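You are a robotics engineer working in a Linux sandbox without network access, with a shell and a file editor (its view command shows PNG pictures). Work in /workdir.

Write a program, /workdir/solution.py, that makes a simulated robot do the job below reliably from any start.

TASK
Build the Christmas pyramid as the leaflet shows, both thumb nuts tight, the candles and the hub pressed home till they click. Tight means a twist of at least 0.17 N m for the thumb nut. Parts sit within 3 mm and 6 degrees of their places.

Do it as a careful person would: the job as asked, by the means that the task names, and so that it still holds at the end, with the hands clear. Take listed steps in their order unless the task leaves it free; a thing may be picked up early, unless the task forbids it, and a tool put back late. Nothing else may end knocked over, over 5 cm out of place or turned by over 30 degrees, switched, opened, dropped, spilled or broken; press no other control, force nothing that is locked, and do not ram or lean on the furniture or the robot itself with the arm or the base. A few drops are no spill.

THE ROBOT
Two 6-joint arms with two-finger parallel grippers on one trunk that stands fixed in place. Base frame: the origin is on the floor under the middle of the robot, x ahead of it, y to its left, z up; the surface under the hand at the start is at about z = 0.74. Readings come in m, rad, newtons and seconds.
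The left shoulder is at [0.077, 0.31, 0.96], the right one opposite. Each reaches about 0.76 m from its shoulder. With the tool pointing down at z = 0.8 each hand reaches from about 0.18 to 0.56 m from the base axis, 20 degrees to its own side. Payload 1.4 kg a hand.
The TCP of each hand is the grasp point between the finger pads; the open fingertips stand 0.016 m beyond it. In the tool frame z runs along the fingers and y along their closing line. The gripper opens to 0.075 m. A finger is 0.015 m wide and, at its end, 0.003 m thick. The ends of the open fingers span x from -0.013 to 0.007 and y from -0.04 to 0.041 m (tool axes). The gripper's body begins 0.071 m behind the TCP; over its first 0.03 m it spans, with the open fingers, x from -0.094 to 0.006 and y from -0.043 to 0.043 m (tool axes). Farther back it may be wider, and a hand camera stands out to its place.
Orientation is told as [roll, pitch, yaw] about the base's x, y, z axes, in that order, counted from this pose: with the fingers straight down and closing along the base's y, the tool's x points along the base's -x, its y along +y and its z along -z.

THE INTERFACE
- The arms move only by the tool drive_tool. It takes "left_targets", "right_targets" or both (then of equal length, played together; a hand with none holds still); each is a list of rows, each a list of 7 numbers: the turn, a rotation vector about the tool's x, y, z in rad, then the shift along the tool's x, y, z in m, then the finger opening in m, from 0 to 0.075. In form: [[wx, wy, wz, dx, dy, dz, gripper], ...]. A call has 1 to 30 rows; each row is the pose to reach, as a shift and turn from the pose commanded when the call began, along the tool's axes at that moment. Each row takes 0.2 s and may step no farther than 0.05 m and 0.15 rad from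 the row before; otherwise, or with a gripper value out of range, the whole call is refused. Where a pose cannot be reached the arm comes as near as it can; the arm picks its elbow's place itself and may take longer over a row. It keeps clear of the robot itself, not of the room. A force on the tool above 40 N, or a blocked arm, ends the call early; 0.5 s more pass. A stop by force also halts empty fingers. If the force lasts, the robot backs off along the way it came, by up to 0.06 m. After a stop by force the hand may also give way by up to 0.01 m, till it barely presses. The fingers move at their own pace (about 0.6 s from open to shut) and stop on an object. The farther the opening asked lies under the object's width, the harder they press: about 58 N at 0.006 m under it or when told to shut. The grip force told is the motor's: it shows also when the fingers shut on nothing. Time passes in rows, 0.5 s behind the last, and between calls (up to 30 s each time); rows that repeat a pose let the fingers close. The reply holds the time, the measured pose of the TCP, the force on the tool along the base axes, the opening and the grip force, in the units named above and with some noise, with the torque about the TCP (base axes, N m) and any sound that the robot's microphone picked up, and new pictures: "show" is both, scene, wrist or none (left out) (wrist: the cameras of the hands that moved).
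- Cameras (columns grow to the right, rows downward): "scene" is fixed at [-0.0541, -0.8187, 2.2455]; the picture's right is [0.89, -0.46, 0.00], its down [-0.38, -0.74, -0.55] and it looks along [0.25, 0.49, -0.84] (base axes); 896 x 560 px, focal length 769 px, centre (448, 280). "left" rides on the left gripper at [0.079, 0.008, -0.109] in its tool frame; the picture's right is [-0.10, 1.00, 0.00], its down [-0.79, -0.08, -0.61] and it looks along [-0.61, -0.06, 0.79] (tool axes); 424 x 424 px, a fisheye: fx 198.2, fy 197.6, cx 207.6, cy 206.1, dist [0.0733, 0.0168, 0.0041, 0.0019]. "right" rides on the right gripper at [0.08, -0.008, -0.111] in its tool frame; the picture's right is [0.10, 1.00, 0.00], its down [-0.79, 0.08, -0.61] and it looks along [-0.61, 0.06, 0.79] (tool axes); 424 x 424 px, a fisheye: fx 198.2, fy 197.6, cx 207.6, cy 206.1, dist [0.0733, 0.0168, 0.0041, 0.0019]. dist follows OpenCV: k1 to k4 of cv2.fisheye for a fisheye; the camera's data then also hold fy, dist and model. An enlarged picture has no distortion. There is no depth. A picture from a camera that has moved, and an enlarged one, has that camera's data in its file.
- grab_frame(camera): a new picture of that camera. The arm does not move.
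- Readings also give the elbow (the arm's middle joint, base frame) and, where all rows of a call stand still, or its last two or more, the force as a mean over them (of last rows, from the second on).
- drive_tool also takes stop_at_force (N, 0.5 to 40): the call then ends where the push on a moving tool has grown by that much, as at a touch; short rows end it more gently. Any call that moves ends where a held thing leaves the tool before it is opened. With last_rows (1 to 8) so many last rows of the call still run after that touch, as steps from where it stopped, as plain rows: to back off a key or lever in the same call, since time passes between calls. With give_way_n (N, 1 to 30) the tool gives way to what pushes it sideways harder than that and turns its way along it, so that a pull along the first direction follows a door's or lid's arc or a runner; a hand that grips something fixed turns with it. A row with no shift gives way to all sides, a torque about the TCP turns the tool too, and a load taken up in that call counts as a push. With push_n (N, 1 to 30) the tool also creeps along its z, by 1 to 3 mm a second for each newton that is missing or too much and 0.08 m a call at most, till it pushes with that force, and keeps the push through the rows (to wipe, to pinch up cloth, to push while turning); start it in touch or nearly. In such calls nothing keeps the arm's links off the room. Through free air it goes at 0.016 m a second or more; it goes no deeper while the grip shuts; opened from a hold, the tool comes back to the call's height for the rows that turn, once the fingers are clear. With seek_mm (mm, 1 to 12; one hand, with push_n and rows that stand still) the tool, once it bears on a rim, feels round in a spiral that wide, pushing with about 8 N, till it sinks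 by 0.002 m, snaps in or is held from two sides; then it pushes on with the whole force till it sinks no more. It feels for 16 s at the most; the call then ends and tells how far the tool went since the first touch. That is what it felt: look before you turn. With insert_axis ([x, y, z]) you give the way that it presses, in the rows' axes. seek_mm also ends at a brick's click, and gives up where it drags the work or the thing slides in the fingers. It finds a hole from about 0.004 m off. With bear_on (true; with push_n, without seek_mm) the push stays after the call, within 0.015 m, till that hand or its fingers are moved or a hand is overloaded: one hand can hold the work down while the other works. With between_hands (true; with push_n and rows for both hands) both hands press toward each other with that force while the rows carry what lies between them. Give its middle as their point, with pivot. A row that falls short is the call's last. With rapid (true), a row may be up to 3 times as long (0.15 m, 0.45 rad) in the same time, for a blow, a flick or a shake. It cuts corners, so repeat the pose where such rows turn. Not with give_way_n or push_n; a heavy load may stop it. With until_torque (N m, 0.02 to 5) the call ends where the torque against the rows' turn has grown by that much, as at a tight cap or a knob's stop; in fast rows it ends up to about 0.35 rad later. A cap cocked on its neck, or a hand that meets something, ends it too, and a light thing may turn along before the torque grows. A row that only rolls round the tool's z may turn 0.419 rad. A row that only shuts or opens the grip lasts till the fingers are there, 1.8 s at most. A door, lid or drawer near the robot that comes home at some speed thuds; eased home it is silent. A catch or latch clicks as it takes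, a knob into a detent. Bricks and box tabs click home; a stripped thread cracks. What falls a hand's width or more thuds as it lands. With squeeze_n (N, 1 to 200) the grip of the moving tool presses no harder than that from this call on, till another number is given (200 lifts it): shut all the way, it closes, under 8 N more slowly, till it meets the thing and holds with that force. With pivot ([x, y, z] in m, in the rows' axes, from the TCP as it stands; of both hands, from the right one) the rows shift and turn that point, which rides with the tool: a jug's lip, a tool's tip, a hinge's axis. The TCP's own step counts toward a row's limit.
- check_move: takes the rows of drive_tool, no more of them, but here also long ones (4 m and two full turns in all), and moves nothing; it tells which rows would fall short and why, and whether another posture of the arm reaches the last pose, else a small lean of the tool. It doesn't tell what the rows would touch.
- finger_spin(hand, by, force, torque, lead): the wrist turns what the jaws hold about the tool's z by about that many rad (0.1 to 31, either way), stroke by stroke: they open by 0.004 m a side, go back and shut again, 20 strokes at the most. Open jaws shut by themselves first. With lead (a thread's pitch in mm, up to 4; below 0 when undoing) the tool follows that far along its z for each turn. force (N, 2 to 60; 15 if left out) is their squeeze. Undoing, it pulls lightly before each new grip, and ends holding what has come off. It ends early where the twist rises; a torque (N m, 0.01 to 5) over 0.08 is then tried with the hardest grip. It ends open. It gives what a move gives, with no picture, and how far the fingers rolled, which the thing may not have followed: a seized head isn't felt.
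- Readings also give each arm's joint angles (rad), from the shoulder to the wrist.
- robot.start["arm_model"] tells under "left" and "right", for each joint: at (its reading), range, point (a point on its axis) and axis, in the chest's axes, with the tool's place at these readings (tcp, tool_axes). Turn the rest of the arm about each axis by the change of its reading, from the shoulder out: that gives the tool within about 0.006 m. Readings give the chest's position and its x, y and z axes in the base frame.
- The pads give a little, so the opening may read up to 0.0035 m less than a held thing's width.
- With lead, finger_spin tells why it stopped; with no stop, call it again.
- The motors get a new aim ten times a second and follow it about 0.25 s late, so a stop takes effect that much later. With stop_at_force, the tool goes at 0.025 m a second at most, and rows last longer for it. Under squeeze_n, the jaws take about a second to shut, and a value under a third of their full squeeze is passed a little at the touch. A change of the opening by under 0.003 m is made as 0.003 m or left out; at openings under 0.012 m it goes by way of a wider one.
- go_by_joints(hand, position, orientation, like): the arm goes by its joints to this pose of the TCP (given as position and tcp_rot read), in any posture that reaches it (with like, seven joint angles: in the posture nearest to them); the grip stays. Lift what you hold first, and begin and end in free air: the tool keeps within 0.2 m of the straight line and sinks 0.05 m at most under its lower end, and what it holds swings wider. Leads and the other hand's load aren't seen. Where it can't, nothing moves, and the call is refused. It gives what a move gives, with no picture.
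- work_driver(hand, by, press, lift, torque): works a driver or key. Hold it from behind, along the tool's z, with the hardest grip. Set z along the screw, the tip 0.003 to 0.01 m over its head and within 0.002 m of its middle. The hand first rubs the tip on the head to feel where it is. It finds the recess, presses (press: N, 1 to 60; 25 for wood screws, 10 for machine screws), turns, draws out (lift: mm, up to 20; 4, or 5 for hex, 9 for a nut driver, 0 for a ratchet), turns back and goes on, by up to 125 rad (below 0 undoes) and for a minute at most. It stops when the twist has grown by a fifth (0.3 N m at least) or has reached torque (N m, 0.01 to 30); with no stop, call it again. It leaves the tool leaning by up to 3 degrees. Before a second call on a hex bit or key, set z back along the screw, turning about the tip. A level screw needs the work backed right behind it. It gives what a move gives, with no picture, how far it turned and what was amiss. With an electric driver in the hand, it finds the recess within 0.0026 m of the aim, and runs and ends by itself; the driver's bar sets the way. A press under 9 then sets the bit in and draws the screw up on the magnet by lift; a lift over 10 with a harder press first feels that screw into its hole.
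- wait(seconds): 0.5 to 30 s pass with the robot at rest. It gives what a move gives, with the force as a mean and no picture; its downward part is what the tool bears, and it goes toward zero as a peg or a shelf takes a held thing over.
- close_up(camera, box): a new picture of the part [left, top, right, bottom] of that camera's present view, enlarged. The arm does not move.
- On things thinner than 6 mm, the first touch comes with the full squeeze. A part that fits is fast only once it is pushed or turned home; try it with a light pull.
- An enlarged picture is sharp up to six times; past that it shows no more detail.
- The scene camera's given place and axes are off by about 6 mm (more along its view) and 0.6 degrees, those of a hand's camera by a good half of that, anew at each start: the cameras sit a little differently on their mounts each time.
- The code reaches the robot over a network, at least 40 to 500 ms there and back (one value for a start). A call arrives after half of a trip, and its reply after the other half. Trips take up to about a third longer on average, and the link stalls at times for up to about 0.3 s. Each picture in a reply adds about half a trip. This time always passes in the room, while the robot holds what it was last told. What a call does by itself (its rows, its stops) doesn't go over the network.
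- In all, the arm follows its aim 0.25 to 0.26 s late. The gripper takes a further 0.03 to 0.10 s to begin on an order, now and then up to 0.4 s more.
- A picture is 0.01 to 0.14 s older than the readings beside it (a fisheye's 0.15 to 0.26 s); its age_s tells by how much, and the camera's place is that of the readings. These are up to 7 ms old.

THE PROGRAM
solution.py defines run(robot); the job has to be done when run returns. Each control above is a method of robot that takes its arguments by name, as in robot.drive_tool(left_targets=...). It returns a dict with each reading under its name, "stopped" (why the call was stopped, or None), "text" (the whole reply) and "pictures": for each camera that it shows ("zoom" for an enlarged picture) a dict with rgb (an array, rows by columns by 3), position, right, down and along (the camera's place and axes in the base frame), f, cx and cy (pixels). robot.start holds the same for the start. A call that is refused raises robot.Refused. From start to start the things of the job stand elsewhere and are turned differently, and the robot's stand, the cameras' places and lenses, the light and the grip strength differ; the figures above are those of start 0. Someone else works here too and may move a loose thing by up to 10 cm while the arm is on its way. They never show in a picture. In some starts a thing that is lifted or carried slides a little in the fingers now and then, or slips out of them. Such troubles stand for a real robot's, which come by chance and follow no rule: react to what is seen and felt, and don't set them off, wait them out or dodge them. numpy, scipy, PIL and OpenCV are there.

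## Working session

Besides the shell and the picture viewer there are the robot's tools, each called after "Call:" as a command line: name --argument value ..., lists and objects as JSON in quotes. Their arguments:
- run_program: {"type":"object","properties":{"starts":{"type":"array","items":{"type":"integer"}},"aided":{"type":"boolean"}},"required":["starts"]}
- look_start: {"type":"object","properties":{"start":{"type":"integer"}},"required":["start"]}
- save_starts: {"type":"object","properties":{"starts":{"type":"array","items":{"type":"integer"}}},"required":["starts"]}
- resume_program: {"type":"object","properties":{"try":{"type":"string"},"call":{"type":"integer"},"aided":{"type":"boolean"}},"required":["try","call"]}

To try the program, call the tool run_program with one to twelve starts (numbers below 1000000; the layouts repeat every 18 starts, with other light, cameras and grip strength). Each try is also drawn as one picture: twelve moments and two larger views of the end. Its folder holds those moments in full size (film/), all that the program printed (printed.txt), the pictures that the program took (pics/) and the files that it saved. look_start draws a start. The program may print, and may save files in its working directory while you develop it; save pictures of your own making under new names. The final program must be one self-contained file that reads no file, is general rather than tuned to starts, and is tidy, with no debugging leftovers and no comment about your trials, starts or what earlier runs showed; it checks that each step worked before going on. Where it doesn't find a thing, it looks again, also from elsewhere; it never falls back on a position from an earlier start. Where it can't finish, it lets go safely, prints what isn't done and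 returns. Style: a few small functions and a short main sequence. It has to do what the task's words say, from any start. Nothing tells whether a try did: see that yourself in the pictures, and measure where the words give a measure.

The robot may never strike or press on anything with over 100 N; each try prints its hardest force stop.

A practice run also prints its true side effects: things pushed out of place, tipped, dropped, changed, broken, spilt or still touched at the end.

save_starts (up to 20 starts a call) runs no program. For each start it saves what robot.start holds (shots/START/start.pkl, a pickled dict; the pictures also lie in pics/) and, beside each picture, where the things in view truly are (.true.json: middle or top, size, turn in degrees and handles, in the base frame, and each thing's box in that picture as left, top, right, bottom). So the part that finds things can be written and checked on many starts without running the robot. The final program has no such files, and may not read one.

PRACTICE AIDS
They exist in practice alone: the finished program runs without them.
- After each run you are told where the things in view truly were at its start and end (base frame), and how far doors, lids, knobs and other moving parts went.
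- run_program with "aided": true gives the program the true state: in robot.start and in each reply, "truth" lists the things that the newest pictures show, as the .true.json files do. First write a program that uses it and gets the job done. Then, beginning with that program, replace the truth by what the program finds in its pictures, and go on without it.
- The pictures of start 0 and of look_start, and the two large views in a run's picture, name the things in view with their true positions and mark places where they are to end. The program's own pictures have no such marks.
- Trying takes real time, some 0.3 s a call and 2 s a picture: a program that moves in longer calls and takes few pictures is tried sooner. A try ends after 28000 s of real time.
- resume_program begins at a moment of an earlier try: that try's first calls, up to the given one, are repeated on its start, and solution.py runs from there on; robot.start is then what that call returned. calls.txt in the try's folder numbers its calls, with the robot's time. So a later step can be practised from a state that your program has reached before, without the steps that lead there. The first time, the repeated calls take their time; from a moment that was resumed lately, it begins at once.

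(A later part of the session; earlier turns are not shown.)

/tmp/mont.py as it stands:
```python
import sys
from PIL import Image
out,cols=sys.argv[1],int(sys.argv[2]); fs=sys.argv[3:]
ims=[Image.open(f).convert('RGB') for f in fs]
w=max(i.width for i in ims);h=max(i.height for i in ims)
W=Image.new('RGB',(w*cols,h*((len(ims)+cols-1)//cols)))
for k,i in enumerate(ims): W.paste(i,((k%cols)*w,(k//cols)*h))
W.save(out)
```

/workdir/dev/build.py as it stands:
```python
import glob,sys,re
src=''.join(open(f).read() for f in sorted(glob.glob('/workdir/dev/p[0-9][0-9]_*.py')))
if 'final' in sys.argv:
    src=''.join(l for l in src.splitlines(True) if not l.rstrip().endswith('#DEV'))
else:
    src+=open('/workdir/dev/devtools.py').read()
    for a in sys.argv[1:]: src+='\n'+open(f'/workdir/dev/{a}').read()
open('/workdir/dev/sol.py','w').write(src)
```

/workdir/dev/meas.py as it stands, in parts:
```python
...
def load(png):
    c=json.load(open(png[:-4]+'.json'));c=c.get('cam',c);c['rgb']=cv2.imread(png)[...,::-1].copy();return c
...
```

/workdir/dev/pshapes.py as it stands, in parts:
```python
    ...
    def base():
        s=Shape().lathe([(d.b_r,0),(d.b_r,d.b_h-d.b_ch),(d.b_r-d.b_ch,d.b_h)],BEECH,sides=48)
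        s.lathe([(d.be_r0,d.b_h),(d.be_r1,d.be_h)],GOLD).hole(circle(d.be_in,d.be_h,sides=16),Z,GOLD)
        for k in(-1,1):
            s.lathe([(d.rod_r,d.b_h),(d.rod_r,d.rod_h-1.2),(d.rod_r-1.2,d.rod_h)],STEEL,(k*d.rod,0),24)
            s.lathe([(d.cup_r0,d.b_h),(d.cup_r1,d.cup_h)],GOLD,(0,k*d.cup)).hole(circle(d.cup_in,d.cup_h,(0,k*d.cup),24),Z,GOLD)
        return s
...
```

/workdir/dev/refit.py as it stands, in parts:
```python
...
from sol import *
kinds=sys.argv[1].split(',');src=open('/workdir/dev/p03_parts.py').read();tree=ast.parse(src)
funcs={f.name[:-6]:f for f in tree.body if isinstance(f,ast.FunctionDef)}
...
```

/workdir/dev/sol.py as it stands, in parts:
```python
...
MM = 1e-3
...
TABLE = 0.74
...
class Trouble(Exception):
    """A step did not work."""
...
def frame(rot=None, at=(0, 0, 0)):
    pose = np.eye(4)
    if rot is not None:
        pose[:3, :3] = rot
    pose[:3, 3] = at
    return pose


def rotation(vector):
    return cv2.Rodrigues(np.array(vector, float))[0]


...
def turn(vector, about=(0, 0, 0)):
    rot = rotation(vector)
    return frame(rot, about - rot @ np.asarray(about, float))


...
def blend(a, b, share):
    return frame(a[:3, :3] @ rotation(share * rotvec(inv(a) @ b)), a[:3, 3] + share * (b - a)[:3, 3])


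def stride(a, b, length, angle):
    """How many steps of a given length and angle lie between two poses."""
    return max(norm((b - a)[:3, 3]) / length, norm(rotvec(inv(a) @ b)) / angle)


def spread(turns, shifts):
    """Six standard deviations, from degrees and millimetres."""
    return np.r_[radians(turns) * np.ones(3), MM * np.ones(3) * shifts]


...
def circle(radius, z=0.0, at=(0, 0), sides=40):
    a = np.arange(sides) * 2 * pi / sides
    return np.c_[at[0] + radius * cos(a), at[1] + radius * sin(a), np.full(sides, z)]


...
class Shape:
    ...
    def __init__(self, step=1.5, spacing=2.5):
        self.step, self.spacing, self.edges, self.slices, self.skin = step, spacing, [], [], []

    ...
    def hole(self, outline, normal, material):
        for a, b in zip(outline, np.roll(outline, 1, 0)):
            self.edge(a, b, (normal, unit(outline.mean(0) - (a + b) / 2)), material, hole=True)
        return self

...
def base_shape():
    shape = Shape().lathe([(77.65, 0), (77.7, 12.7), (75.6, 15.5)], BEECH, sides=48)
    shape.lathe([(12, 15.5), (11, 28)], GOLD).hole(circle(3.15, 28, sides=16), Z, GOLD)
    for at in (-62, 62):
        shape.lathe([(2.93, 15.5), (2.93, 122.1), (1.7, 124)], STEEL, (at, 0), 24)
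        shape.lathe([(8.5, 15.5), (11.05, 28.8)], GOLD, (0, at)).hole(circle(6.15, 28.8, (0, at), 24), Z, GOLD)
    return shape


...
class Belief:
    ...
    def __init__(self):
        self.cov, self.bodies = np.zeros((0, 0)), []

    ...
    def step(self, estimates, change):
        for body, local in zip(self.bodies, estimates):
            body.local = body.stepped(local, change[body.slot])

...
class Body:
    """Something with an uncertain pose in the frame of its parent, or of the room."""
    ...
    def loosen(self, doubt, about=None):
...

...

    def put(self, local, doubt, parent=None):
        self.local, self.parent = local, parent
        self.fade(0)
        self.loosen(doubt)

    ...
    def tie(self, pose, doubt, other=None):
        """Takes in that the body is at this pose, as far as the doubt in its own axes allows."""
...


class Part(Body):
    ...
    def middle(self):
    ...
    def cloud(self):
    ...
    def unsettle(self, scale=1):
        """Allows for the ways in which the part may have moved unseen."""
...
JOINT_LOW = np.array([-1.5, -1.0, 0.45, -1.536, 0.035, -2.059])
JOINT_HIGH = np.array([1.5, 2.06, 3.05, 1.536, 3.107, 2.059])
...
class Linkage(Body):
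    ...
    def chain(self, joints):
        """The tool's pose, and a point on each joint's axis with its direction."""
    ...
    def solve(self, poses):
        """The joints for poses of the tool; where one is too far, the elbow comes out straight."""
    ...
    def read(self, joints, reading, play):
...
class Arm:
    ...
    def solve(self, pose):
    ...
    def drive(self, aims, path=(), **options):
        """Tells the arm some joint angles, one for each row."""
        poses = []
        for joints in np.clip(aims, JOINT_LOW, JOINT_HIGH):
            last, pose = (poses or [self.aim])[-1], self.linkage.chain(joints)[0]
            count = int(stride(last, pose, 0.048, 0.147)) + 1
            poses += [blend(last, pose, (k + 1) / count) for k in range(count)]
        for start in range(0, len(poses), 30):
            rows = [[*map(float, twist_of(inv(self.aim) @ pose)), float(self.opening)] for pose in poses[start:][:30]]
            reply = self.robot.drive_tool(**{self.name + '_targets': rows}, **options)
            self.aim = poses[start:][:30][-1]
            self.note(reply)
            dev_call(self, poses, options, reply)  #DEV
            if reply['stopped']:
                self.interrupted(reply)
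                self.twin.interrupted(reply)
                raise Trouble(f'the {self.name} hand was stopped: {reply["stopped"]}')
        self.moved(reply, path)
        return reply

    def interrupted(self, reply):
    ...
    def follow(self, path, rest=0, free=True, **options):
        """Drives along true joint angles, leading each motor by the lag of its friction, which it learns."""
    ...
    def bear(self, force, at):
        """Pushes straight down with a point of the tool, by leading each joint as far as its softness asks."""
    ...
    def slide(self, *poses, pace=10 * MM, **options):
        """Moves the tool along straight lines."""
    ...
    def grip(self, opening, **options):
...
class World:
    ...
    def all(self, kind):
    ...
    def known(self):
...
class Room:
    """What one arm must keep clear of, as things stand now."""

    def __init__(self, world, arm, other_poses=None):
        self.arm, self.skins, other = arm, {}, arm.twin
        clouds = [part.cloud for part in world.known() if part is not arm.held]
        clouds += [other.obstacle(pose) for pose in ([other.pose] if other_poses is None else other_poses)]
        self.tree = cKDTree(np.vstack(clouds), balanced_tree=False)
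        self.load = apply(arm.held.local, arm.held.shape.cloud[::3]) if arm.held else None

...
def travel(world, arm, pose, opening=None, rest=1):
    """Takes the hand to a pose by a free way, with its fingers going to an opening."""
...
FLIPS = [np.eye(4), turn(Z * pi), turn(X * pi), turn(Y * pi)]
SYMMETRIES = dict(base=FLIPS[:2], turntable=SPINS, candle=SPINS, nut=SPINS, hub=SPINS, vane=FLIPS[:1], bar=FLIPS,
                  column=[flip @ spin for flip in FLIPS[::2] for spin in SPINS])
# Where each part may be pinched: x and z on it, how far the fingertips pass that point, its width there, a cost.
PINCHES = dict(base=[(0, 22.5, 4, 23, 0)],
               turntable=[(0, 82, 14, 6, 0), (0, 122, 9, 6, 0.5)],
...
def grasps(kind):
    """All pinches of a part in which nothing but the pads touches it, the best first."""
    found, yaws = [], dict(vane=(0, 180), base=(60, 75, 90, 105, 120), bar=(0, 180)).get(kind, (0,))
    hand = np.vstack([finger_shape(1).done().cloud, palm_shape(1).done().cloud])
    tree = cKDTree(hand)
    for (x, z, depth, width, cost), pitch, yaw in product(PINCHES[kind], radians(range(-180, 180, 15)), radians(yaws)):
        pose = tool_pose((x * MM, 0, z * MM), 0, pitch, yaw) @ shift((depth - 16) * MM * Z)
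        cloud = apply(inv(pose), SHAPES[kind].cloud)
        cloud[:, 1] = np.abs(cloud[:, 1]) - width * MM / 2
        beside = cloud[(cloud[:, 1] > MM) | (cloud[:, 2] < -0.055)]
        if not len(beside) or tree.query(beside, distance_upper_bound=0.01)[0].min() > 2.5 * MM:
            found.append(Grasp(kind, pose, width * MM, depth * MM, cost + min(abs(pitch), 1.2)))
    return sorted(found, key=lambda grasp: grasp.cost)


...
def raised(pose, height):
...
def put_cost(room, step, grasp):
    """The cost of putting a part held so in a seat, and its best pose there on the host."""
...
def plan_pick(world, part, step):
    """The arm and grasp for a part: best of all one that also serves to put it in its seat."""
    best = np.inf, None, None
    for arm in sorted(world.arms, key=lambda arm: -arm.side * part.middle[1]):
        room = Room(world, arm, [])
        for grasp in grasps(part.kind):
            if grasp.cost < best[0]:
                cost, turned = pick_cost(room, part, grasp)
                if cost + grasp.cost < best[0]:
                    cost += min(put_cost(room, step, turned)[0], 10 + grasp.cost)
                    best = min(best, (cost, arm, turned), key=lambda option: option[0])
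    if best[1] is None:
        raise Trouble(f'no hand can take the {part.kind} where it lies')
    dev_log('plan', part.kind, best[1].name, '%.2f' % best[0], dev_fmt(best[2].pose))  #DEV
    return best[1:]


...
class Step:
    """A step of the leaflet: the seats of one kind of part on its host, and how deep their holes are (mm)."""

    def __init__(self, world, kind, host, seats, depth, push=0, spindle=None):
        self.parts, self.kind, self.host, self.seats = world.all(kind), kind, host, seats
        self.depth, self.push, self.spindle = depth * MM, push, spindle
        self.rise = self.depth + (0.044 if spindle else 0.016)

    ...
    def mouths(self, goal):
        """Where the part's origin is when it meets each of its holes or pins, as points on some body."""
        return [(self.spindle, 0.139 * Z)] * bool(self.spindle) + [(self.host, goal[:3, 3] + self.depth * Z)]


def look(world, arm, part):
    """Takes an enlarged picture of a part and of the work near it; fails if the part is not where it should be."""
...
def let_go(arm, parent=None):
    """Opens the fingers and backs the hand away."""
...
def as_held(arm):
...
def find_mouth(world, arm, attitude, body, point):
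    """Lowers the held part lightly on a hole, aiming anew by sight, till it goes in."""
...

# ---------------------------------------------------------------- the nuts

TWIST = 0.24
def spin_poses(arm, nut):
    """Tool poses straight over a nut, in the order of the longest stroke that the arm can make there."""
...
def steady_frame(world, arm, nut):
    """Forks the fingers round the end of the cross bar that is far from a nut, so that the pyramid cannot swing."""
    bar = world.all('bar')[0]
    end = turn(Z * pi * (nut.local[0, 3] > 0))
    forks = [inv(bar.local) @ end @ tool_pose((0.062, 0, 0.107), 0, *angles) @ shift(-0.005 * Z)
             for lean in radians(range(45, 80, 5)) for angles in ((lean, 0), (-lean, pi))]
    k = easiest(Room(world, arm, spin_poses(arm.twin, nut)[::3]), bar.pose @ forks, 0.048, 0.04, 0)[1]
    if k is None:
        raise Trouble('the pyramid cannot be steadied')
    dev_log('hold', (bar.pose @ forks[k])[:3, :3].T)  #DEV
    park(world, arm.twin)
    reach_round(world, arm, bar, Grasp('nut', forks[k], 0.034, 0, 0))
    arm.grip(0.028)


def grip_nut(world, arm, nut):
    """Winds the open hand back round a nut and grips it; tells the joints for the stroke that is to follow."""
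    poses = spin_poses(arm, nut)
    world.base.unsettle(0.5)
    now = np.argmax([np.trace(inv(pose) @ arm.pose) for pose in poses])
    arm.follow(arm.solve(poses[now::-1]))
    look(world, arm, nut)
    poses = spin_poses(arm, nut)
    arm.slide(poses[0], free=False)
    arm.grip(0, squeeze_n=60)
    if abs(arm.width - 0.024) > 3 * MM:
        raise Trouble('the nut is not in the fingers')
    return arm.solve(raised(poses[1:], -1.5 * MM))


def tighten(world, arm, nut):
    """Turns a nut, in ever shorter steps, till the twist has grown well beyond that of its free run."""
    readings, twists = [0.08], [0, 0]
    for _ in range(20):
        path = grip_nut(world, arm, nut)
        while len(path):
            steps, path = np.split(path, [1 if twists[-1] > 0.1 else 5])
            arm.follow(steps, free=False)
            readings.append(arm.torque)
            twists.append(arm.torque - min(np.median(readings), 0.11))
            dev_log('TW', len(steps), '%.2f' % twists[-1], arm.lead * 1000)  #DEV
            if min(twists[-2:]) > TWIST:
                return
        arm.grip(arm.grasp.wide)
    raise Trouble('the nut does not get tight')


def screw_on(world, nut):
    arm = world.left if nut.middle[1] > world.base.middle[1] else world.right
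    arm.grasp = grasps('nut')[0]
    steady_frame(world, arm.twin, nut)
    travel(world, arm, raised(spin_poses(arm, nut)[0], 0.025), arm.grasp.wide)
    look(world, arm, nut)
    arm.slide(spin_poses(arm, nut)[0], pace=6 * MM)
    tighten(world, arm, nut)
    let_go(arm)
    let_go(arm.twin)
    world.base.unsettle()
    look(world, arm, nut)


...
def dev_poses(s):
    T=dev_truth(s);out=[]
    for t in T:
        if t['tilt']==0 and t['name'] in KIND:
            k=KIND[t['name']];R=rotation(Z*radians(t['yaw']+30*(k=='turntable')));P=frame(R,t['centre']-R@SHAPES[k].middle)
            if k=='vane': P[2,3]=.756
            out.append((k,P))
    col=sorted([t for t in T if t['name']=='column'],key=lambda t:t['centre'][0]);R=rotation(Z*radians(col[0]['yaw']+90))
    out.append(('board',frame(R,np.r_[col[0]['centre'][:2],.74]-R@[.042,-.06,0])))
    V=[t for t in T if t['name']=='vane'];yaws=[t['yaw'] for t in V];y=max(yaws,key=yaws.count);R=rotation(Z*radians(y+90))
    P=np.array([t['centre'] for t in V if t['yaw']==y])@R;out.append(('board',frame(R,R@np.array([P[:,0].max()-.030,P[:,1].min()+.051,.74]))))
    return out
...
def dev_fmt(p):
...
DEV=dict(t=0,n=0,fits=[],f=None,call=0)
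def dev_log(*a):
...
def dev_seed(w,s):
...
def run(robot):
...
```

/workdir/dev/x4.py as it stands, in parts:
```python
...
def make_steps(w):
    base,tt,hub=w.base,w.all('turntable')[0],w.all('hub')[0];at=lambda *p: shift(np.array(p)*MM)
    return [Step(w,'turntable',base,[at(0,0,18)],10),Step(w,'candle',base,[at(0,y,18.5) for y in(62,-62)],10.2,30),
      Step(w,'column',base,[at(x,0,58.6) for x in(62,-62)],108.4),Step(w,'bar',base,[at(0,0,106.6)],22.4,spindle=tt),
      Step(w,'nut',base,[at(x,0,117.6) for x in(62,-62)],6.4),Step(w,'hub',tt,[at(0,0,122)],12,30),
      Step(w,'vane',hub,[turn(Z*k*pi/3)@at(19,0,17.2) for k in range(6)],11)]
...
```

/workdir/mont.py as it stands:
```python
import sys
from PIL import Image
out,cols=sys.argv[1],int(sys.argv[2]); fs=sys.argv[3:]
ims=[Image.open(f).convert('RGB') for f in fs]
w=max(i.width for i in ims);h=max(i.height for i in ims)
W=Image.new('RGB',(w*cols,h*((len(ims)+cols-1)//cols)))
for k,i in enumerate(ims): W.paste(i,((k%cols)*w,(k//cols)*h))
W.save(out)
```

```bash
cd /workdir/runs/028_start3; grep -n "see v" dev.log | cut -c1-260; awk '$1>=753 && $1<=790' dev.log | grep -v "see v" | cut -c1-200; python3 /workdir/mont.py /tmp/m.png 4 v102.jpg v105.jpg v108.jpg v110.jpg v111.jpg v112.jpg v113.jpg
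```

```text
7:609 see v102 base 0.72/88 s4.2 d8.9/5.7 | MOVED1 | turn 0.77/119 s3.2 d3.3/5.4 | colu 0.79/76 s0.8 d0.9/0.2 | colu 0.86/33 s2.4 d1.5/0.8 | cand 0.82/59 s1.8 d0.6/0.2 | cand 0.82/59 s1.3 d0.5/0.4 | nut 0.81/61 s2.1 d1.2/2.1 | nut 0.79/28 s3.1 d1.3/1.1 | MOVED
10:611 see v103 base 0.78/97 s2.1 d2.8/0.9 | turn 0.80/117 s4.3 d1.0/0.2 | colu 0.81/68 s1.8 d0.6/1.4 | colu 0.87/10 s0.8 d0.2/0.1 | cand 0.76/56 s0.8 d0.3/0.4 | cand 0.82/63 s0.3 d0.1/0.2 | nut 0.76/70 s2.4 d0.7/1.4 | bar 0.64/52 s0.8 d0.3/0.1
18:618 see v104 base 0.84/97 s3.3 d4.2/0.3 | turn 0.79/140 s1.7 d0.5/0.3 | bar 0.86/92 s2.4 d0.9/0.2 | colu 0.81/13 s2.5 d0.4/0.4 | cand 0.83/62 s1.7 d0.4/3.3 | nut 0.81/133 s3.0 d1.0/0.7
23:621 see v105 base 0.86/99 s0.5 d0.7/0.1 | turn 0.81/119 s1.7 d0.1/0.3 | bar 0.85/94 s1.9 d0.4/0.2 | colu 0.78/13 s1.2 d0.1/0.3 | cand 0.83/70 s1.7 d0.3/2.1 | nut 0.78/134 s2.1 d0.4/0.3
52:644 see v106 base 0.83/104 s0.6 d1.6/0.2 | turn 0.80/121 s0.9 d0.1/0.2 | bar 0.84/93 s1.7 d0.4/0.1 | colu 0.75/15 s1.3 d0.1/0.3 | cand 0.82/79 s1.5 d0.3/0.7 | nut 0.78/133 s3.6 d0.7/0.1
81:668 see v107 base 0.85/108 s0.7 d0.6/1.3 | turn 0.79/124 s0.8 d0.1/0.1 | bar 0.84/94 s1.8 d0.3/0.2 | colu 0.75/19 s0.7 d0.1/0.1 | cand 0.81/83 s2.3 d0.3/3.8 | nut 0.78/139 s4.7 d0.9/0.4
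110:691 see v108 base 0.85/99 s0.5 d0.7/0.7 | turn 0.81/119 s1.2 d0.1/0.2 | bar 0.83/90 s1.4 d0.3/0.0 | colu 0.73/23 s0.6 d0.0/0.4 | cand 0.80/71 s1.5 d0.3/1.0 | nut 0.77/132 s7.0 d1.3/0.3
139:715 see v109 base 0.84/107 s0.4 d0.9/0.2 | turn 0.77/124 s0.9 d0.1/0.1 | bar 0.84/99 s1.3 d0.3/0.1 | colu 0.72/18 s1.0 d0.1/0.1 | cand 0.79/82 s1.3 d0.2/0.4 | nut 0.76/136 s8.5 d1.5/0.3
168:739 see v110 base 0.83/115 s0.6 d1.3/0.5 | turn 0.80/119 s1.4 d0.1/0.3 | bar 0.84/95 s1.5 d0.3/0.1 | colu 0.70/24 s0.4 d0.0/0.0 | cand 0.79/16 s2.0 d0.3/0.2 | cand 0.83/95 s0.8 d0.1/1.1 | nut 0.76/128 s9.9 d1.6/0.2
196:755 see v111 base 0.86/81 s2.1 d2.4/0.5 | turn 0.77/120 s3.8 d0.6/0.7 | bar 0.76/41 s5.1 d1.3/0.6 | colu 0.76/22 s2.5 d0.6/0.3 | colu 0.75/60 s4.1 d0.6/0.8 | cand 0.83/39 s3.4 d0.3/0.3 | cand 0.84/54 s2.4 d0.2/2.2 | MOVED1 | nut 0.74/131 s3.2 d3.8/0.2
225:784 see v112 base 0.84/83 s1.7 d3.1/1.7 | turn 0.77/120 s2.6 d0.3/0.2 | bar 0.77/72 s3.3 d0.5/0.3 | colu 0.78/33 s1.0 d0.1/0.5 | colu 0.74/50 s4.2 d0.5/0.4 | cand 0.86/61 s3.6 d0.3/0.6 | cand 0.80/67 s2.4 d0.3/1.0 | MOVED1 | nut 0.81/140 s1.7 d2.7/0.8
255:811 see v113 base 0.13/23 s2.2 d6.6/0.5 | MOVED3 | turn 0.67/184 s2.8 d34.7/20.0 | bar 0.84/93 s4.7 d2.7/27.8 | colu 0.82/33 s4.0 d0.6/1.3 | colu 0.68/28 s2.4 d0.8/0.8 | cand 0.75/68 s1.9 d0.1/0.4 | cand 0.84/23 s2.6 d0.4/0.2 | nut 0.83/46 s1.4 d0.2/1.9 | 
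753   drive l 2  at [447.8  69.9 878.3] aim-at [ 0.03 -1.4   3.84] F [7.1, -5.4, 1.5] w 23.6 59.1 
753      miss [ 4.  2.  2. -1. -1.  2.] [-1. -1.  1. -1. -1. -1.] [1.47 1.37 1.52]
753 TW 2 -0.01 [ -0.55 -14.81   9.05  -8.13  -7.49  -6.44]
754   drive l 1  at [446.7  70.2 876.7] aim-at [ 1.33 -0.68  2.82] F [1.2, -1.5, 0.4] w 38.5 0.1 
755   drive l 15  at [445.3  69.5 873.1] aim-at [-2.59  2.6  13.14] F [6.0, -5.3, -0.3] w 38.5 0.1  left hand out of reach, approached as far as the arm can: row 1 (row 1: joint 6 at its end (1 is at 
755      miss [-173.  -11.   -5.   11.    1. 4040.] [-1.  -1.   1.   1.   0.3  1. ] [-0.33  1.68 -6.1 ]
762   drive l 58  at [416.3  57.7 878.7] aim-at [29.58 14.79 -2.38] F [2.6, -2.1, 0.8] w 38.5 0.4 
769   drive l 58  at [446.7  68.6 865.7] aim-at [-0.82  3.89 10.62] F [6.4, -6.2, 0.2] w 38.5 0.1 
769      miss [-173.   16.  -76.   90.    9. 4041.] [-1.   1.  -1.   1.   0.3 -1. ] [  0.48   1.46 -11.28]
772   drive l 15 {'squeeze_n': 60} at [442.8  76.6 870.1] aim-at [ 4.52 -8.19 -2.7 ] F [0.9, 0.2, 2.3] w 23.2 59.4 
776   drive l 20  at [447.1  72.5 868.4] aim-at [-3.45 -3.3   8.02] F [10.1, -7.4, -0.2] w 23.2 58.8  left hand out of reach, approached as far as the arm can: row 15 (row 15: joint 6 at its end (1 is
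776      miss [-182.  127. -253.  127.  -17. 3376.] [ 0.  1. -1.  1. -1. -1.] [ 0.54  5.02 -7.43]
776 TW 5 0.03 [-181.56  140.38 -263.03  135.44  -23.45 3368.05]
777   drive l 6  at [445.7  71.  868.2] aim-at [-3.57 -4.33  9.18] F [2.5, -1.4, -3.0] w 23.2 58.4  left hand out of reach, approached as far as the arm can: row 1 (row 1: joint 6 at its end (1 is at 
777      miss [-155.  268. -513.  242.  -19. 2755.] [ 1.  1. -1.  1. -1. -1.] [-0.83  3.47 -7.63]
777 TW 5 -0.07 [-148.42  281.46 -523.06  250.    -25.19 2746.77]
778   drive l 6  at [445.7  70.7 868.3] aim-at [-2.48 -3.41  8.95] F [3.9, -0.6, -1.5] w 23.2 58.9  left hand out of reach, approached as far as the arm can: row 1 (row 1: joint 6 at its end (1 is at 
778      miss [-104.  369. -705.  332.  -19. 2161.] [ 1.  1. -1.  1. -1. -1.] [-0.82  3.17 -7.53]
778 TW 5 -0.04 [ -97.89  382.49 -715.28  340.33  -25.36 2152.8 ]
779   drive l 6  at [445.4  70.5 868.2] aim-at [ 1.27 -5.07 18.25] F [0.6, 1.3, -2.3] w 23.2 59.0  left hand out of reach, approached as far as the arm can: row 1 (row 1: joint 6 at its end (1 is at t
779      miss [ -50.  331. -636.  298.  -20. 1567.] [ 1. -1.  1. -1. -1. -1.] [-1.13  2.96 -7.62]
779 TW 5 -0.03 [ -43.49  312.68 -629.26  291.27  -26.85 1558.7 ]
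780   drive l 6  at [445.8  69.5 869.3] aim-at [ 1.09 -5.08 15.38] F [4.4, -1.8, -1.0] w 23.2 58.9  left hand out of reach, approached as far as the arm can: row 1 (row 1: joint 6 at its end (1 is at 
780      miss [ -11.  204. -392.  189.  -27.  960.] [ 1. -1.  1. -1. -1. -1.] [-0.78  1.93 -6.46]
780 TW 5 0.02 [  -4.71  184.99 -385.74  181.85  -33.51  951.84]
781   drive l 6  at [445.4  69.1 869.6] aim-at [ 1.47 -4.73 13.25] F [0.8, 0.7, -1.2] w 23.2 59.4  left hand out of reach, approached as far as the arm can: row 1 (row 1: joint 6 at its end (1 is at t
781      miss [  -3.   63. -139.   76.  -36.  323.] [ 0.6 -1.   1.  -1.  -1.  -1. ] [-1.2   1.49 -6.12]
781 TW 5 -0.04 [   0.49   43.84 -132.62   69.07  -42.28  314.75]
782   drive l 3  at [445.   68.7 869.5] aim-at [ 4.88  1.1  12.78] F [0.2, 1.6, -1.0] w 23.2 58.9  left hand out of reach, approached as far as the arm can: row 1 (row 1: joint 6 at its end (1 is at t
782      miss [-16.  15. -58.  44. -36.  55.] [-1. -1.  1. -1. -1. -1.] [-1.57  1.06 -6.24]
782 TW 2 -0.02 [-22.14  -3.4  -51.26  36.96 -42.67  47.11]
783   drive l 1  at [442.8  63.7 870.3] aim-at [2.8  4.81 0.89] F [3.1, -2.5, 0.5] w 38.2 0.1  left hand out of reach, approached as far as the arm can: row 1 (row 1: joint 6 at its end (1 is at the s
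784   drive l 14  at [442.6  63.6 870.5] aim-at [ 5.89  6.13 20.  ] F [5.5, -3.6, 0.7] w 38.2 0.1  left hand out of reach, approached as far as the arm can: row 1 (row 1: joint 6 at its end (1 is at t
784      miss [-210.   -0.  -36.   40.  -53. 4043.] [-1. -1. -1.  1. -1.  1.] [-4.06 -4.16 -6.63]
```

View /tmp/m.png

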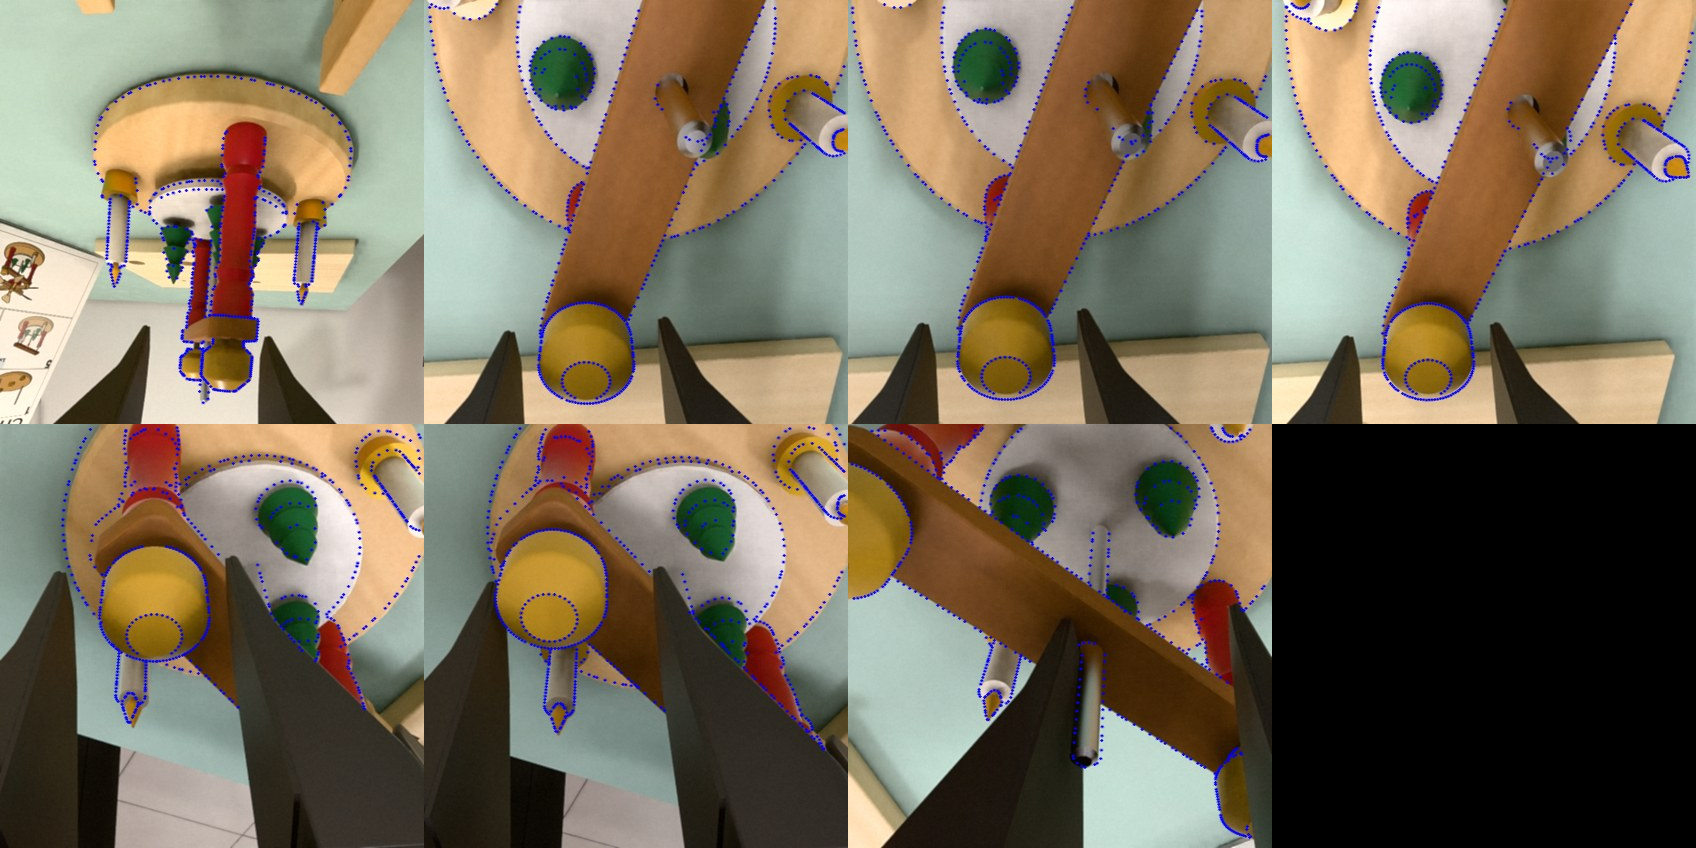

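```bash
cd /workdir/dev; export PYTHONPATH=$PYTHONPATH:/workdir/dev; python3 - <<'E'
s=open('p06_arm.py').read()
s=s.replace("""        poses = []
        for joints in np.clip(aims, JOINT_LOW, JOINT_HIGH):
            last, pose = (poses or [self.aim])[-1], self.linkage.chain(joints)[0]
            count = int(stride(last, pose, 0.048, 0.147)) + 1
            poses += [blend(last, pose, (k + 1) / count) for k in range(count)]
""","""        poses, aims = [self.aim], np.clip([self.linkage.solve(self.aim), *aims], JOINT_LOW, JOINT_HIGH)
        for last, joints in zip(aims, aims[1:]):
            count = int(1.05 * stride(poses[-1], self.linkage.chain(joints)[0], 0.05, 0.15)) + 1
            poses += [self.linkage.chain(between)[0] for between in np.linspace(last, joints, count + 1)[1:]]
""")
s=s.replace("for start in range(0, len(poses), 30):","for start in range(1, len(poses), 30):")
s=s.replace("""            if reply['stopped']:
                self.interrupted(reply)""","""            if reply['stopped'] or 'out of reach' in reply['text']:
                self.interrupted(reply)""").replace("""was stopped: {reply["stopped"]}')""","""was stopped: {reply["stopped"] or "out of reach"}')""")
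open('p06_arm.py','w').write(s)
s=open('p10_work.py').read()
a=s.index("def grip_nut(");b=s.index("def screw_on(")
s=s[:a]+'''def grip_nut(world, arm, nut):
    """Grips a nut with the wrist wound back; tells the joints for the stroke that is to follow."""
    nut.loosen(spread(0.1, (0.1, 0.1, 1)))
    world.base.unsettle(0.5)
    look(world, arm, nut)
    poses = spin_poses(arm, nut)
    arm.slide(poses[0], pace=6 * MM, free=False)
    arm.grip(0, squeeze_n=60)
    if abs(arm.width - 0.024) > 3 * MM:
        raise Trouble('the nut is not in the fingers')
    return arm.solve(raised(poses[1:], -MM))


def tighten(world, arm, nut):
    """Turns a nut, in ever shorter steps, till the twist has grown well beyond that of its free run."""
    readings, twists = [0.08], [0, 0]
    for _ in range(24):
        stroke = rest = grip_nut(world, arm, nut)
        while len(rest):
            steps, rest = np.split(rest, [1 if twists[-1] > 0.1 else 6])
            arm.follow(steps, free=False)
            readings.append(arm.torque)
            twists.append(arm.torque - min(np.median(readings), 0.11))
            dev_log('TW', len(steps), '%.2f' % twists[-1], arm.lead * 1000)  #DEV
            if min(twists[-2:]) > TWIST:
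                return
        arm.grip(arm.grasp.wide)
        arm.follow(stroke[::-1])
    raise Trouble('the nut does not get tight')


'''+s[b:]
s=s.replace("""    look(world, arm, nut)
    arm.slide(spin_poses(arm, nut)[0], pace=6 * MM)
    tighten""","""    look(world, arm, nut)
    arm.slide(raised(spin_poses(arm, nut)[0], 0.008), pace=6 * MM)
    tighten""")
a=s.index("def put(");b=s.index("# ---------------------------------------------------------------- the nuts")
s=s[:a]+'''def lower_home(world, arm, step, goal):
    """Lowers the held part, which is in its hole, on to its seat, and presses it till it clicks if it should."""
    part = arm.held
    for height in (0.012, -0.002):
        if (part.pose - step.host.pose @ goal)[2, 3] > max(height + 3 * MM, MM):
            arm.slide(raised(step.host.pose @ goal @ inv(part.local), height), pace=6 * MM, free=False)
            look(world, arm, part)
            dev_log('lowered', dev_fmt(inv(step.host.pose @ goal) @ part.pose))  #DEV
    for force in (20, 27, 34):
        if step.clicks and not arm.clicked:
            arm.bear(force, part.pose[:3, 3])
            arm.bear(0, part.pose[:3, 3])
            look(world, arm, part)
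            dev_log('pressed', force, arm.clicked, dev_fmt(inv(step.host.pose @ goal) @ part.pose))  #DEV


def put(world, arm, step):
    part, (cost, goal) = arm.held, put_cost(Room(world, arm), step, as_held(arm))
    if cost == np.inf:
        raise Trouble(f'the {part.kind} cannot be put in its place as it is held')
    dev_log('put', part.kind, '%.2f' % cost, (step.host.pose @ goal @ inv(part.local))[:3, :3].T.ravel())  #DEV
    travel(world, arm, raised(step.host.pose @ goal @ inv(part.local), step.rise))
    look(world, arm, part)
    for body, point in step.mouths(goal):
        find_mouth(world, arm, lambda: step.host.pose @ goal, body, point)
    lower_home(world, arm, step, goal)
    let_go(arm, step.host)
    part.loosen(spread(1, (0.5, 0.5, 1)))
    part.fitted = True
    seen = look(world, arm, part)
    dev_log('LEFT', part.kind, dev_fmt(inv(goal) @ part.local), seen, arm.clicked)  #DEV
    part.tie(step.host.pose @ goal, spread((1.2, 1.2, 2 if part.kind in ('vane', 'bar') else 90), 0.5), step.host)


def clear_spot(world):
    """A place for the base between the boards that both hands reach well, with its rods side by side."""
    nearest = np.mean([board.middle[0] for board in world.all('board')]) - 0.075
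    spots = np.array(list(product(np.arange(max(nearest, 0.3), 0.56, 0.005), np.arange(-0.12, 0.12, 0.005))))
    others = [part for part in world.known() if part is not world.base]
    room, elbow_room = (cKDTree(np.vstack([part.cloud[:, :2] for part in parts])).query(spots)[0]
                        for parts in (others, [part for part in others if part.kind != 'board']))
    cost = norm(spots - (0.36, -0.01), axis=1) + 1.5 * np.maximum(0.13 - elbow_room, 0) + 9 * np.maximum(0.1 - room, 0)
    return frame(rotation(Z * pi / 2), (*spots[cost.argmin()], TABLE))


'''+s[b:]
s=s.replace("def __init__(self, world, kind, host, seats, depth, push=0, spindle=None):","def __init__(self, world, kind, host, seats, depth, clicks=False, spindle=None):").replace("self.depth, self.push, self.spindle = depth * MM, push, spindle","self.depth, self.clicks, self.spindle = depth * MM, clicks, spindle")
s=s.replace("""        return [(self.spindle, 0.139 * Z)] * bool(self.spindle) + [(self.host, goal[:3, 3] + self.depth * Z)]""","""        mouth = self.host, goal[:3, 3] + self.depth * Z
        return [(self.spindle, 0.139 * Z)] * bool(self.spindle) + [mouth] * bool(self.depth)""")
open('p10_work.py','w').write(s)
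E
cat > xo.py <<'E'
exec(open('/workdir/dev/x4.py').read().split('def run')[0])
def offline(s):
    class R: pass
    r=R();r.start=pickle.load(open(f'/workdir/shots/{s}/start.pkl','rb'));w=World(r);dev_seed(w,s);return w
def base_step(w):
    return Step(w,'base',Body(w.belief,np.eye(4),np.zeros(6)),[clear_spot(w)],0)
E
python3 build.py xo.py; cat > /tmp/a.py <<'E'
from sol import *
import sol
sol.dev_log=lambda *a:print('   ',*a)
print(len(grasps('base')))
for s in range(18):
    w=offline(s);st=base_step(w);print(s,dev_fmt(w.base.pose),'->',st.seats[0][:2,3])
    try: t=time.time();arm,g=plan_pick(w,w.base,st)
    except Trouble as e: print('   ',e)
E
cd /tmp; python3 a.py
```

```text
3
0 (410.0 26.0 740.0 mm | 0.0 0.0 -72.0 deg) -> [ 0.36 -0.01]
    plan base left 10.18 (0.0 0.0 34.5 mm | 109.6 142.8 0.0 deg)
1 (529.0 34.0 740.0 mm | 0.0 0.0 -25.0 deg) -> [0.39 0.02]
    no hand can take the base where it lies
2 (443.0 43.0 740.0 mm | 0.0 0.0 10.0 deg) -> [0.38 0.01]
    plan base left 10.56 (0.0 0.0 34.5 mm | 142.8 109.6 0.0 deg)
3 (418.0 12.0 740.0 mm | -0.0 -0.0 -91.0 deg) -> [0.38 0.04]
    plan base left 10.58 (0.0 0.0 34.5 mm | 142.8 -109.6 0.0 deg)
4 (510.0 23.0 740.0 mm | 0.0 0.0 84.0 deg) -> [0.38 0.02]
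    no hand can take the base where it lies
5 (458.0 14.0 740.0 mm | 0.0 0.0 159.0 deg) -> [ 0.38 -0.01]
    plan base left 1.75 (0.0 0.0 34.5 mm | 142.8 -109.6 0.0 deg)
6 (452.0 120.0 740.0 mm | 0.0 0.0 150.0 deg) -> [0.42 0.1 ]
    plan base left 10.16 (0.0 0.0 34.5 mm | 127.3 -127.3 -0.0 deg)
7 (490.0 33.0 740.0 mm | 0.0 0.0 96.0 deg) -> [0.43 0.02]
    no hand can take the base where it lies
8 (415.0 10.0 740.0 mm | 0.0 0.0 126.0 deg) -> [ 0.38 -0.01]
    plan base left 10.29 (0.0 0.0 34.5 mm | 127.3 -127.3 -0.0 deg)
9 (478.0 98.0 740.0 mm | 0.0 0.0 94.0 deg) -> [0.38 0.06]
    plan base left 10.68 (0.0 0.0 34.5 mm | 109.6 142.8 0.0 deg)
10 (403.0 32.0 740.0 mm | 0.0 0.0 -3.0 deg) -> [0.38 0.02]
    plan base left 10.18 (0.0 0.0 34.5 mm | 109.6 -142.8 -0.0 deg)
11 (520.0 -14.0 740.0 mm | 0.0 0.0 86.0 deg) -> [ 0.39 -0.01]
    no hand can take the base where it lies
12 (449.0 -71.0 740.0 mm | 0.0 0.0 16.0 deg) -> [ 0.44 -0.04]
    plan base right 10.23 (0.0 0.0 34.5 mm | 127.3 127.3 0.0 deg)
13 (436.0 -73.0 740.0 mm | 0.0 0.0 -82.0 deg) -> [ 0.36 -0.05]
    plan base right 10.42 (0.0 0.0 34.5 mm | 109.6 -142.8 -0.0 deg)
14 (491.0 32.0 740.0 mm | 0.0 0.0 -10.0 deg) -> [0.43 0.03]
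    plan base left 10.87 (0.0 0.0 34.5 mm | 127.3 -127.3 -0.0 deg)
15 (501.0 69.0 740.0 mm | 0.0 0.0 -21.0 deg) -> [0.38 0.1 ]
    plan base left 10.73 (0.0 0.0 34.5 mm | 142.8 109.6 0.0 deg)
16 (490.0 89.0 740.0 mm | -0.0 -0.0 -177.0 deg) -> [0.42 0.08]
    plan base left 10.48 (0.0 0.0 34.5 mm | 142.8 109.6 0.0 deg)
17 (454.0 9.0 740.0 mm | 0.0 0.0 112.0 deg) -> [ 0.36 -0.01]
    plan base left 1.25 (0.0 0.0 34.5 mm | 142.8 -109.6 0.0 deg)
```

```bash
cd /workdir/dev; export PYTHONPATH=$PYTHONPATH:/workdir/dev; python3 - <<'E'
s=open('p07_world.py').read()
s=s.replace("def __init__(self, world, arm, other_poses=None):","def __init__(self, world, arm, other_poses=None, but=None):").replace("if part is not arm.held]","if part not in (arm.held, but)]")
open('p07_world.py','w').write(s)
s=open('p09_plan.py').read()
s=s.replace("SYMMETRIES = dict(base=FLIPS[:2],","SYMMETRIES = dict(base=FLIPS[:1],")
s=s.replace("base=[(0, 22.5, 4, 23, 0)]","base=[(62, 25, 5, 22, 0), (-62, 25, 5, 22, 0)]")
s=s.replace("base=(60, 75, 90, 105, 120)","base=range(0, 360, 30)")
s=s.replace("""        room = Room(world, arm, [])
        for grasp""","""        room, without = Room(world, arm, []), Room(world, arm, [], part)
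        for grasp""").replace("put_cost(room, step, turned)[0]","put_cost(without, step, turned)[0]")
open('p09_plan.py','w').write(s)
# base frame: cups on x, rods on y
s=open('p03_parts.py').read()
s=s.replace("STEEL, (at, 0), 24)","STEEL, (0, at), 24)").replace("GOLD, (0, at)).hole(circle(6.15, 28.8, (0, at), 24)","GOLD, (at, 0)).hole(circle(6.15, 28.8, (at, 0), 24)")
open('p03_parts.py','w').write(s)
s=open('devtools.py').read()
s=s.replace("30*(k=='turntable')","30*(k=='turntable')+90*(k=='base')")
open('devtools.py','w').write(s)
s=open('x4.py').read()
s=s.replace("[at(0,y,18.5) for y in(62,-62)],10.2,30","[at(y,0,18.5) for y in(62,-62)],10.2,True").replace("[at(x,0,58.6)","[at(0,x,58.6)").replace("[at(x,0,117.6)","[at(0,x,117.6)").replace("[at(0,0,106.6)]","[at(0,0,106.6)@turn(Z*pi/2)]").replace("12,30)","12,True)")
open('x4.py','w').write(s)
s=open('p10_work.py').read()
s=s.replace("end = turn(Z * pi * (nut.local[0, 3] > 0))","end = turn(-Z * np.sign(nut.local[1, 3]) * pi / 2)")
a=s.index("def clear_spot(");b=s.index("# ---------------------------------------------------------------- the nuts")
s=s[:a]+'''def clear_spot(world):
    """A free place on the table where each hand can get straight over the rod on its side."""
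    base = world.base
    nearest = np.mean([board.middle[0] for board in world.all('board')]) - 0.095
    spots = np.array(list(product(np.arange(max(nearest, 0.33), 0.56, 0.004), np.arange(-0.12, 0.12, 0.004))))
    others = [part for part in world.known() if part is not base]
    ways = np.linspace(spots, base.middle[:2], 6)[:-2]
    room = cKDTree(np.vstack([part.cloud[:, :2] for part in others])).query(ways)[0].min(0)
    elbow_room = cKDTree([part.middle[:2] for part in others]).query(spots)[0]
    reach = norm(np.abs(spots) - (0.06, -0.238), axis=1)
    cost = (np.maximum(reach, 0.4) + 0.1 * norm(spots - (0.36, -0.02), axis=1)
            + 0.3 * np.maximum(0.18 - elbow_room, 0) + 9 * np.maximum(0.088 - room, 0))
    return frame(rotation(Z * pi * (base.pose[0, 0] < 0)), (*spots[cost.argmin()], TABLE))


'''+s[b:]
open('p10_work.py','w').write(s)
E
python3 build.py xo.py; cat > /tmp/a.py <<'E'
from sol import *
import sol
sol.dev_log=lambda *a:print('   ',*a,end='')
print(len(grasps('base')))
for s in range(18):
    w=offline(s);st=base_step(w);p=st.seats[0][:2,3];print('\n',s,w.base.pose[:2,3],'->',p,'reach %.3f'%norm(np.abs(p)-(.06,-.238)),[b.middle[:2] for b in w.all('board')],end='')
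    try: t=time.time();arm,g=plan_pick(w,w.base,st);print(' %.1fs'%(time.time()-t),end='')
    except Trouble as e: print('   ',e)
E
cd /tmp; python3 a.py
```

```text
68

 0 [0.41 0.03] -> [ 0.36 -0.02] reach 0.394 [array([0.41, 0.26]), array([ 0.42, -0.26])]    plan base left 0.19 (-62.0 0.0 36.0 mm | 0.0 180.0 0.0 deg) 0.4s
 1 [0.53 0.03] -> [0.37 0.01] reach 0.397 [array([0.47, 0.26]), array([ 0.45, -0.22])]    plan base right 1.20 (-64.8 0.0 35.6 mm | 0.0 165.0 0.0 deg) 0.3s
 2 [0.44 0.04] -> [0.36 0.  ] reach 0.383 [array([0.46, 0.26]), array([ 0.45, -0.22])]    plan base left 0.28 (62.0 0.0 36.0 mm | 180.0 -0.0 0.0 deg) 0.8s
 3 [0.42 0.01] -> [0.36 0.03] reach 0.400 [array([0.46, 0.26]), array([ 0.45, -0.23])]    plan base left 0.21 (-62.0 0.0 36.0 mm | 127.3 127.3 0.0 deg) 0.2s
 4 [0.51 0.02] -> [0.36 0.02] reach 0.399 [array([0.46, 0.25]), array([ 0.45, -0.21])]    plan base left 0.62 (62.0 0.0 36.0 mm | 90.0 -155.9 -0.0 deg) 0.4s
 5 [0.46 0.01] -> [ 0.36 -0.01] reach 0.389 [array([0.46, 0.25]), array([ 0.46, -0.25])]    plan base right 0.50 (64.8 -0.0 35.6 mm | -178.5 0.0 23.5 deg) 1.0s
 6 [0.45 0.12] -> [0.4  0.07] reach 0.459 [array([0.49, 0.35]), array([ 0.5 , -0.13])]    plan base left 0.21 (62.0 0.0 36.0 mm | 180.0 -0.0 0.0 deg) 0.3s
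 7 [0.49 0.03] -> [0.41 0.  ] reach 0.426 [array([0.51, 0.26]), array([ 0.51, -0.22])]    plan base left 0.46 (62.0 0.0 36.0 mm | 46.6 -173.9 -0.0 deg) 0.4s
 8 [0.41 0.01] -> [ 0.36 -0.02] reach 0.392 [array([0.46, 0.26]), array([ 0.45, -0.24])]    plan base right 0.20 (62.0 0.0 36.0 mm | 127.3 127.3 0.0 deg) 0.8s
 9 [0.48 0.1 ] -> [0.36 0.03] reach 0.401 [array([0.46, 0.31]), array([ 0.45, -0.17])]    plan base left 0.18 (62.0 0.0 36.0 mm | 127.3 -127.3 -0.0 deg) 0.2s
 10 [0.4  0.03] -> [0.36 0.02] reach 0.399 [array([0.45, 0.26]), array([ 0.47, -0.22])]    plan base right 0.42 (-62.0 0.0 36.0 mm | 0.0 180.0 0.0 deg) 1.2s
 11 [ 0.52 -0.01] -> [ 0.37 -0.02] reach 0.400 [array([0.46, 0.21]), array([ 0.47, -0.28])]    plan base right 0.77 (62.0 0.0 36.0 mm | 46.6 173.9 0.0 deg) 0.4s
 12 [ 0.45 -0.07] -> [ 0.42 -0.04] reach 0.450 [array([0.51, 0.16]), array([ 0.52, -0.3 ])]    plan base right 0.53 (62.0 0.0 36.0 mm | 180.0 -0.0 0.0 deg) 1.0s
 13 [ 0.44 -0.07] -> [ 0.33 -0.06] reach 0.399 [array([0.38, 0.15]), array([ 0.41, -0.32])]    plan base right 0.12 (-62.0 0.0 36.0 mm | 0.0 180.0 0.0 deg) 0.3s
 14 [0.49 0.03] -> [0.41 0.  ] reach 0.420 [array([0.51, 0.26]), array([ 0.5 , -0.21])]    plan base right 0.98 (-64.8 0.0 35.6 mm | 0.0 165.0 0.0 deg) 0.7s
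 15 [0.5  0.07] -> [0.36 0.06] reach 0.420 [array([0.46, 0.31]), array([ 0.45, -0.17])]    plan base left 0.74 (62.0 2.8 35.6 mm | 119.3 119.3 -15.7 deg) 1.0s
 16 [0.49 0.09] -> [0.4  0.04] reach 0.443 [array([0.51, 0.36]), array([ 0.49, -0.15])]    plan base left 0.49 (-62.0 0.0 36.0 mm | 0.0 180.0 0.0 deg) 0.6s
 17 [0.45 0.01] -> [ 0.36 -0.  ] reach 0.384 [array([0.42, 0.26]), array([ 0.41, -0.24])]    plan base right 0.28 (62.0 0.0 36.0 mm | 90.0 155.9 0.0 deg) 0.7s
```

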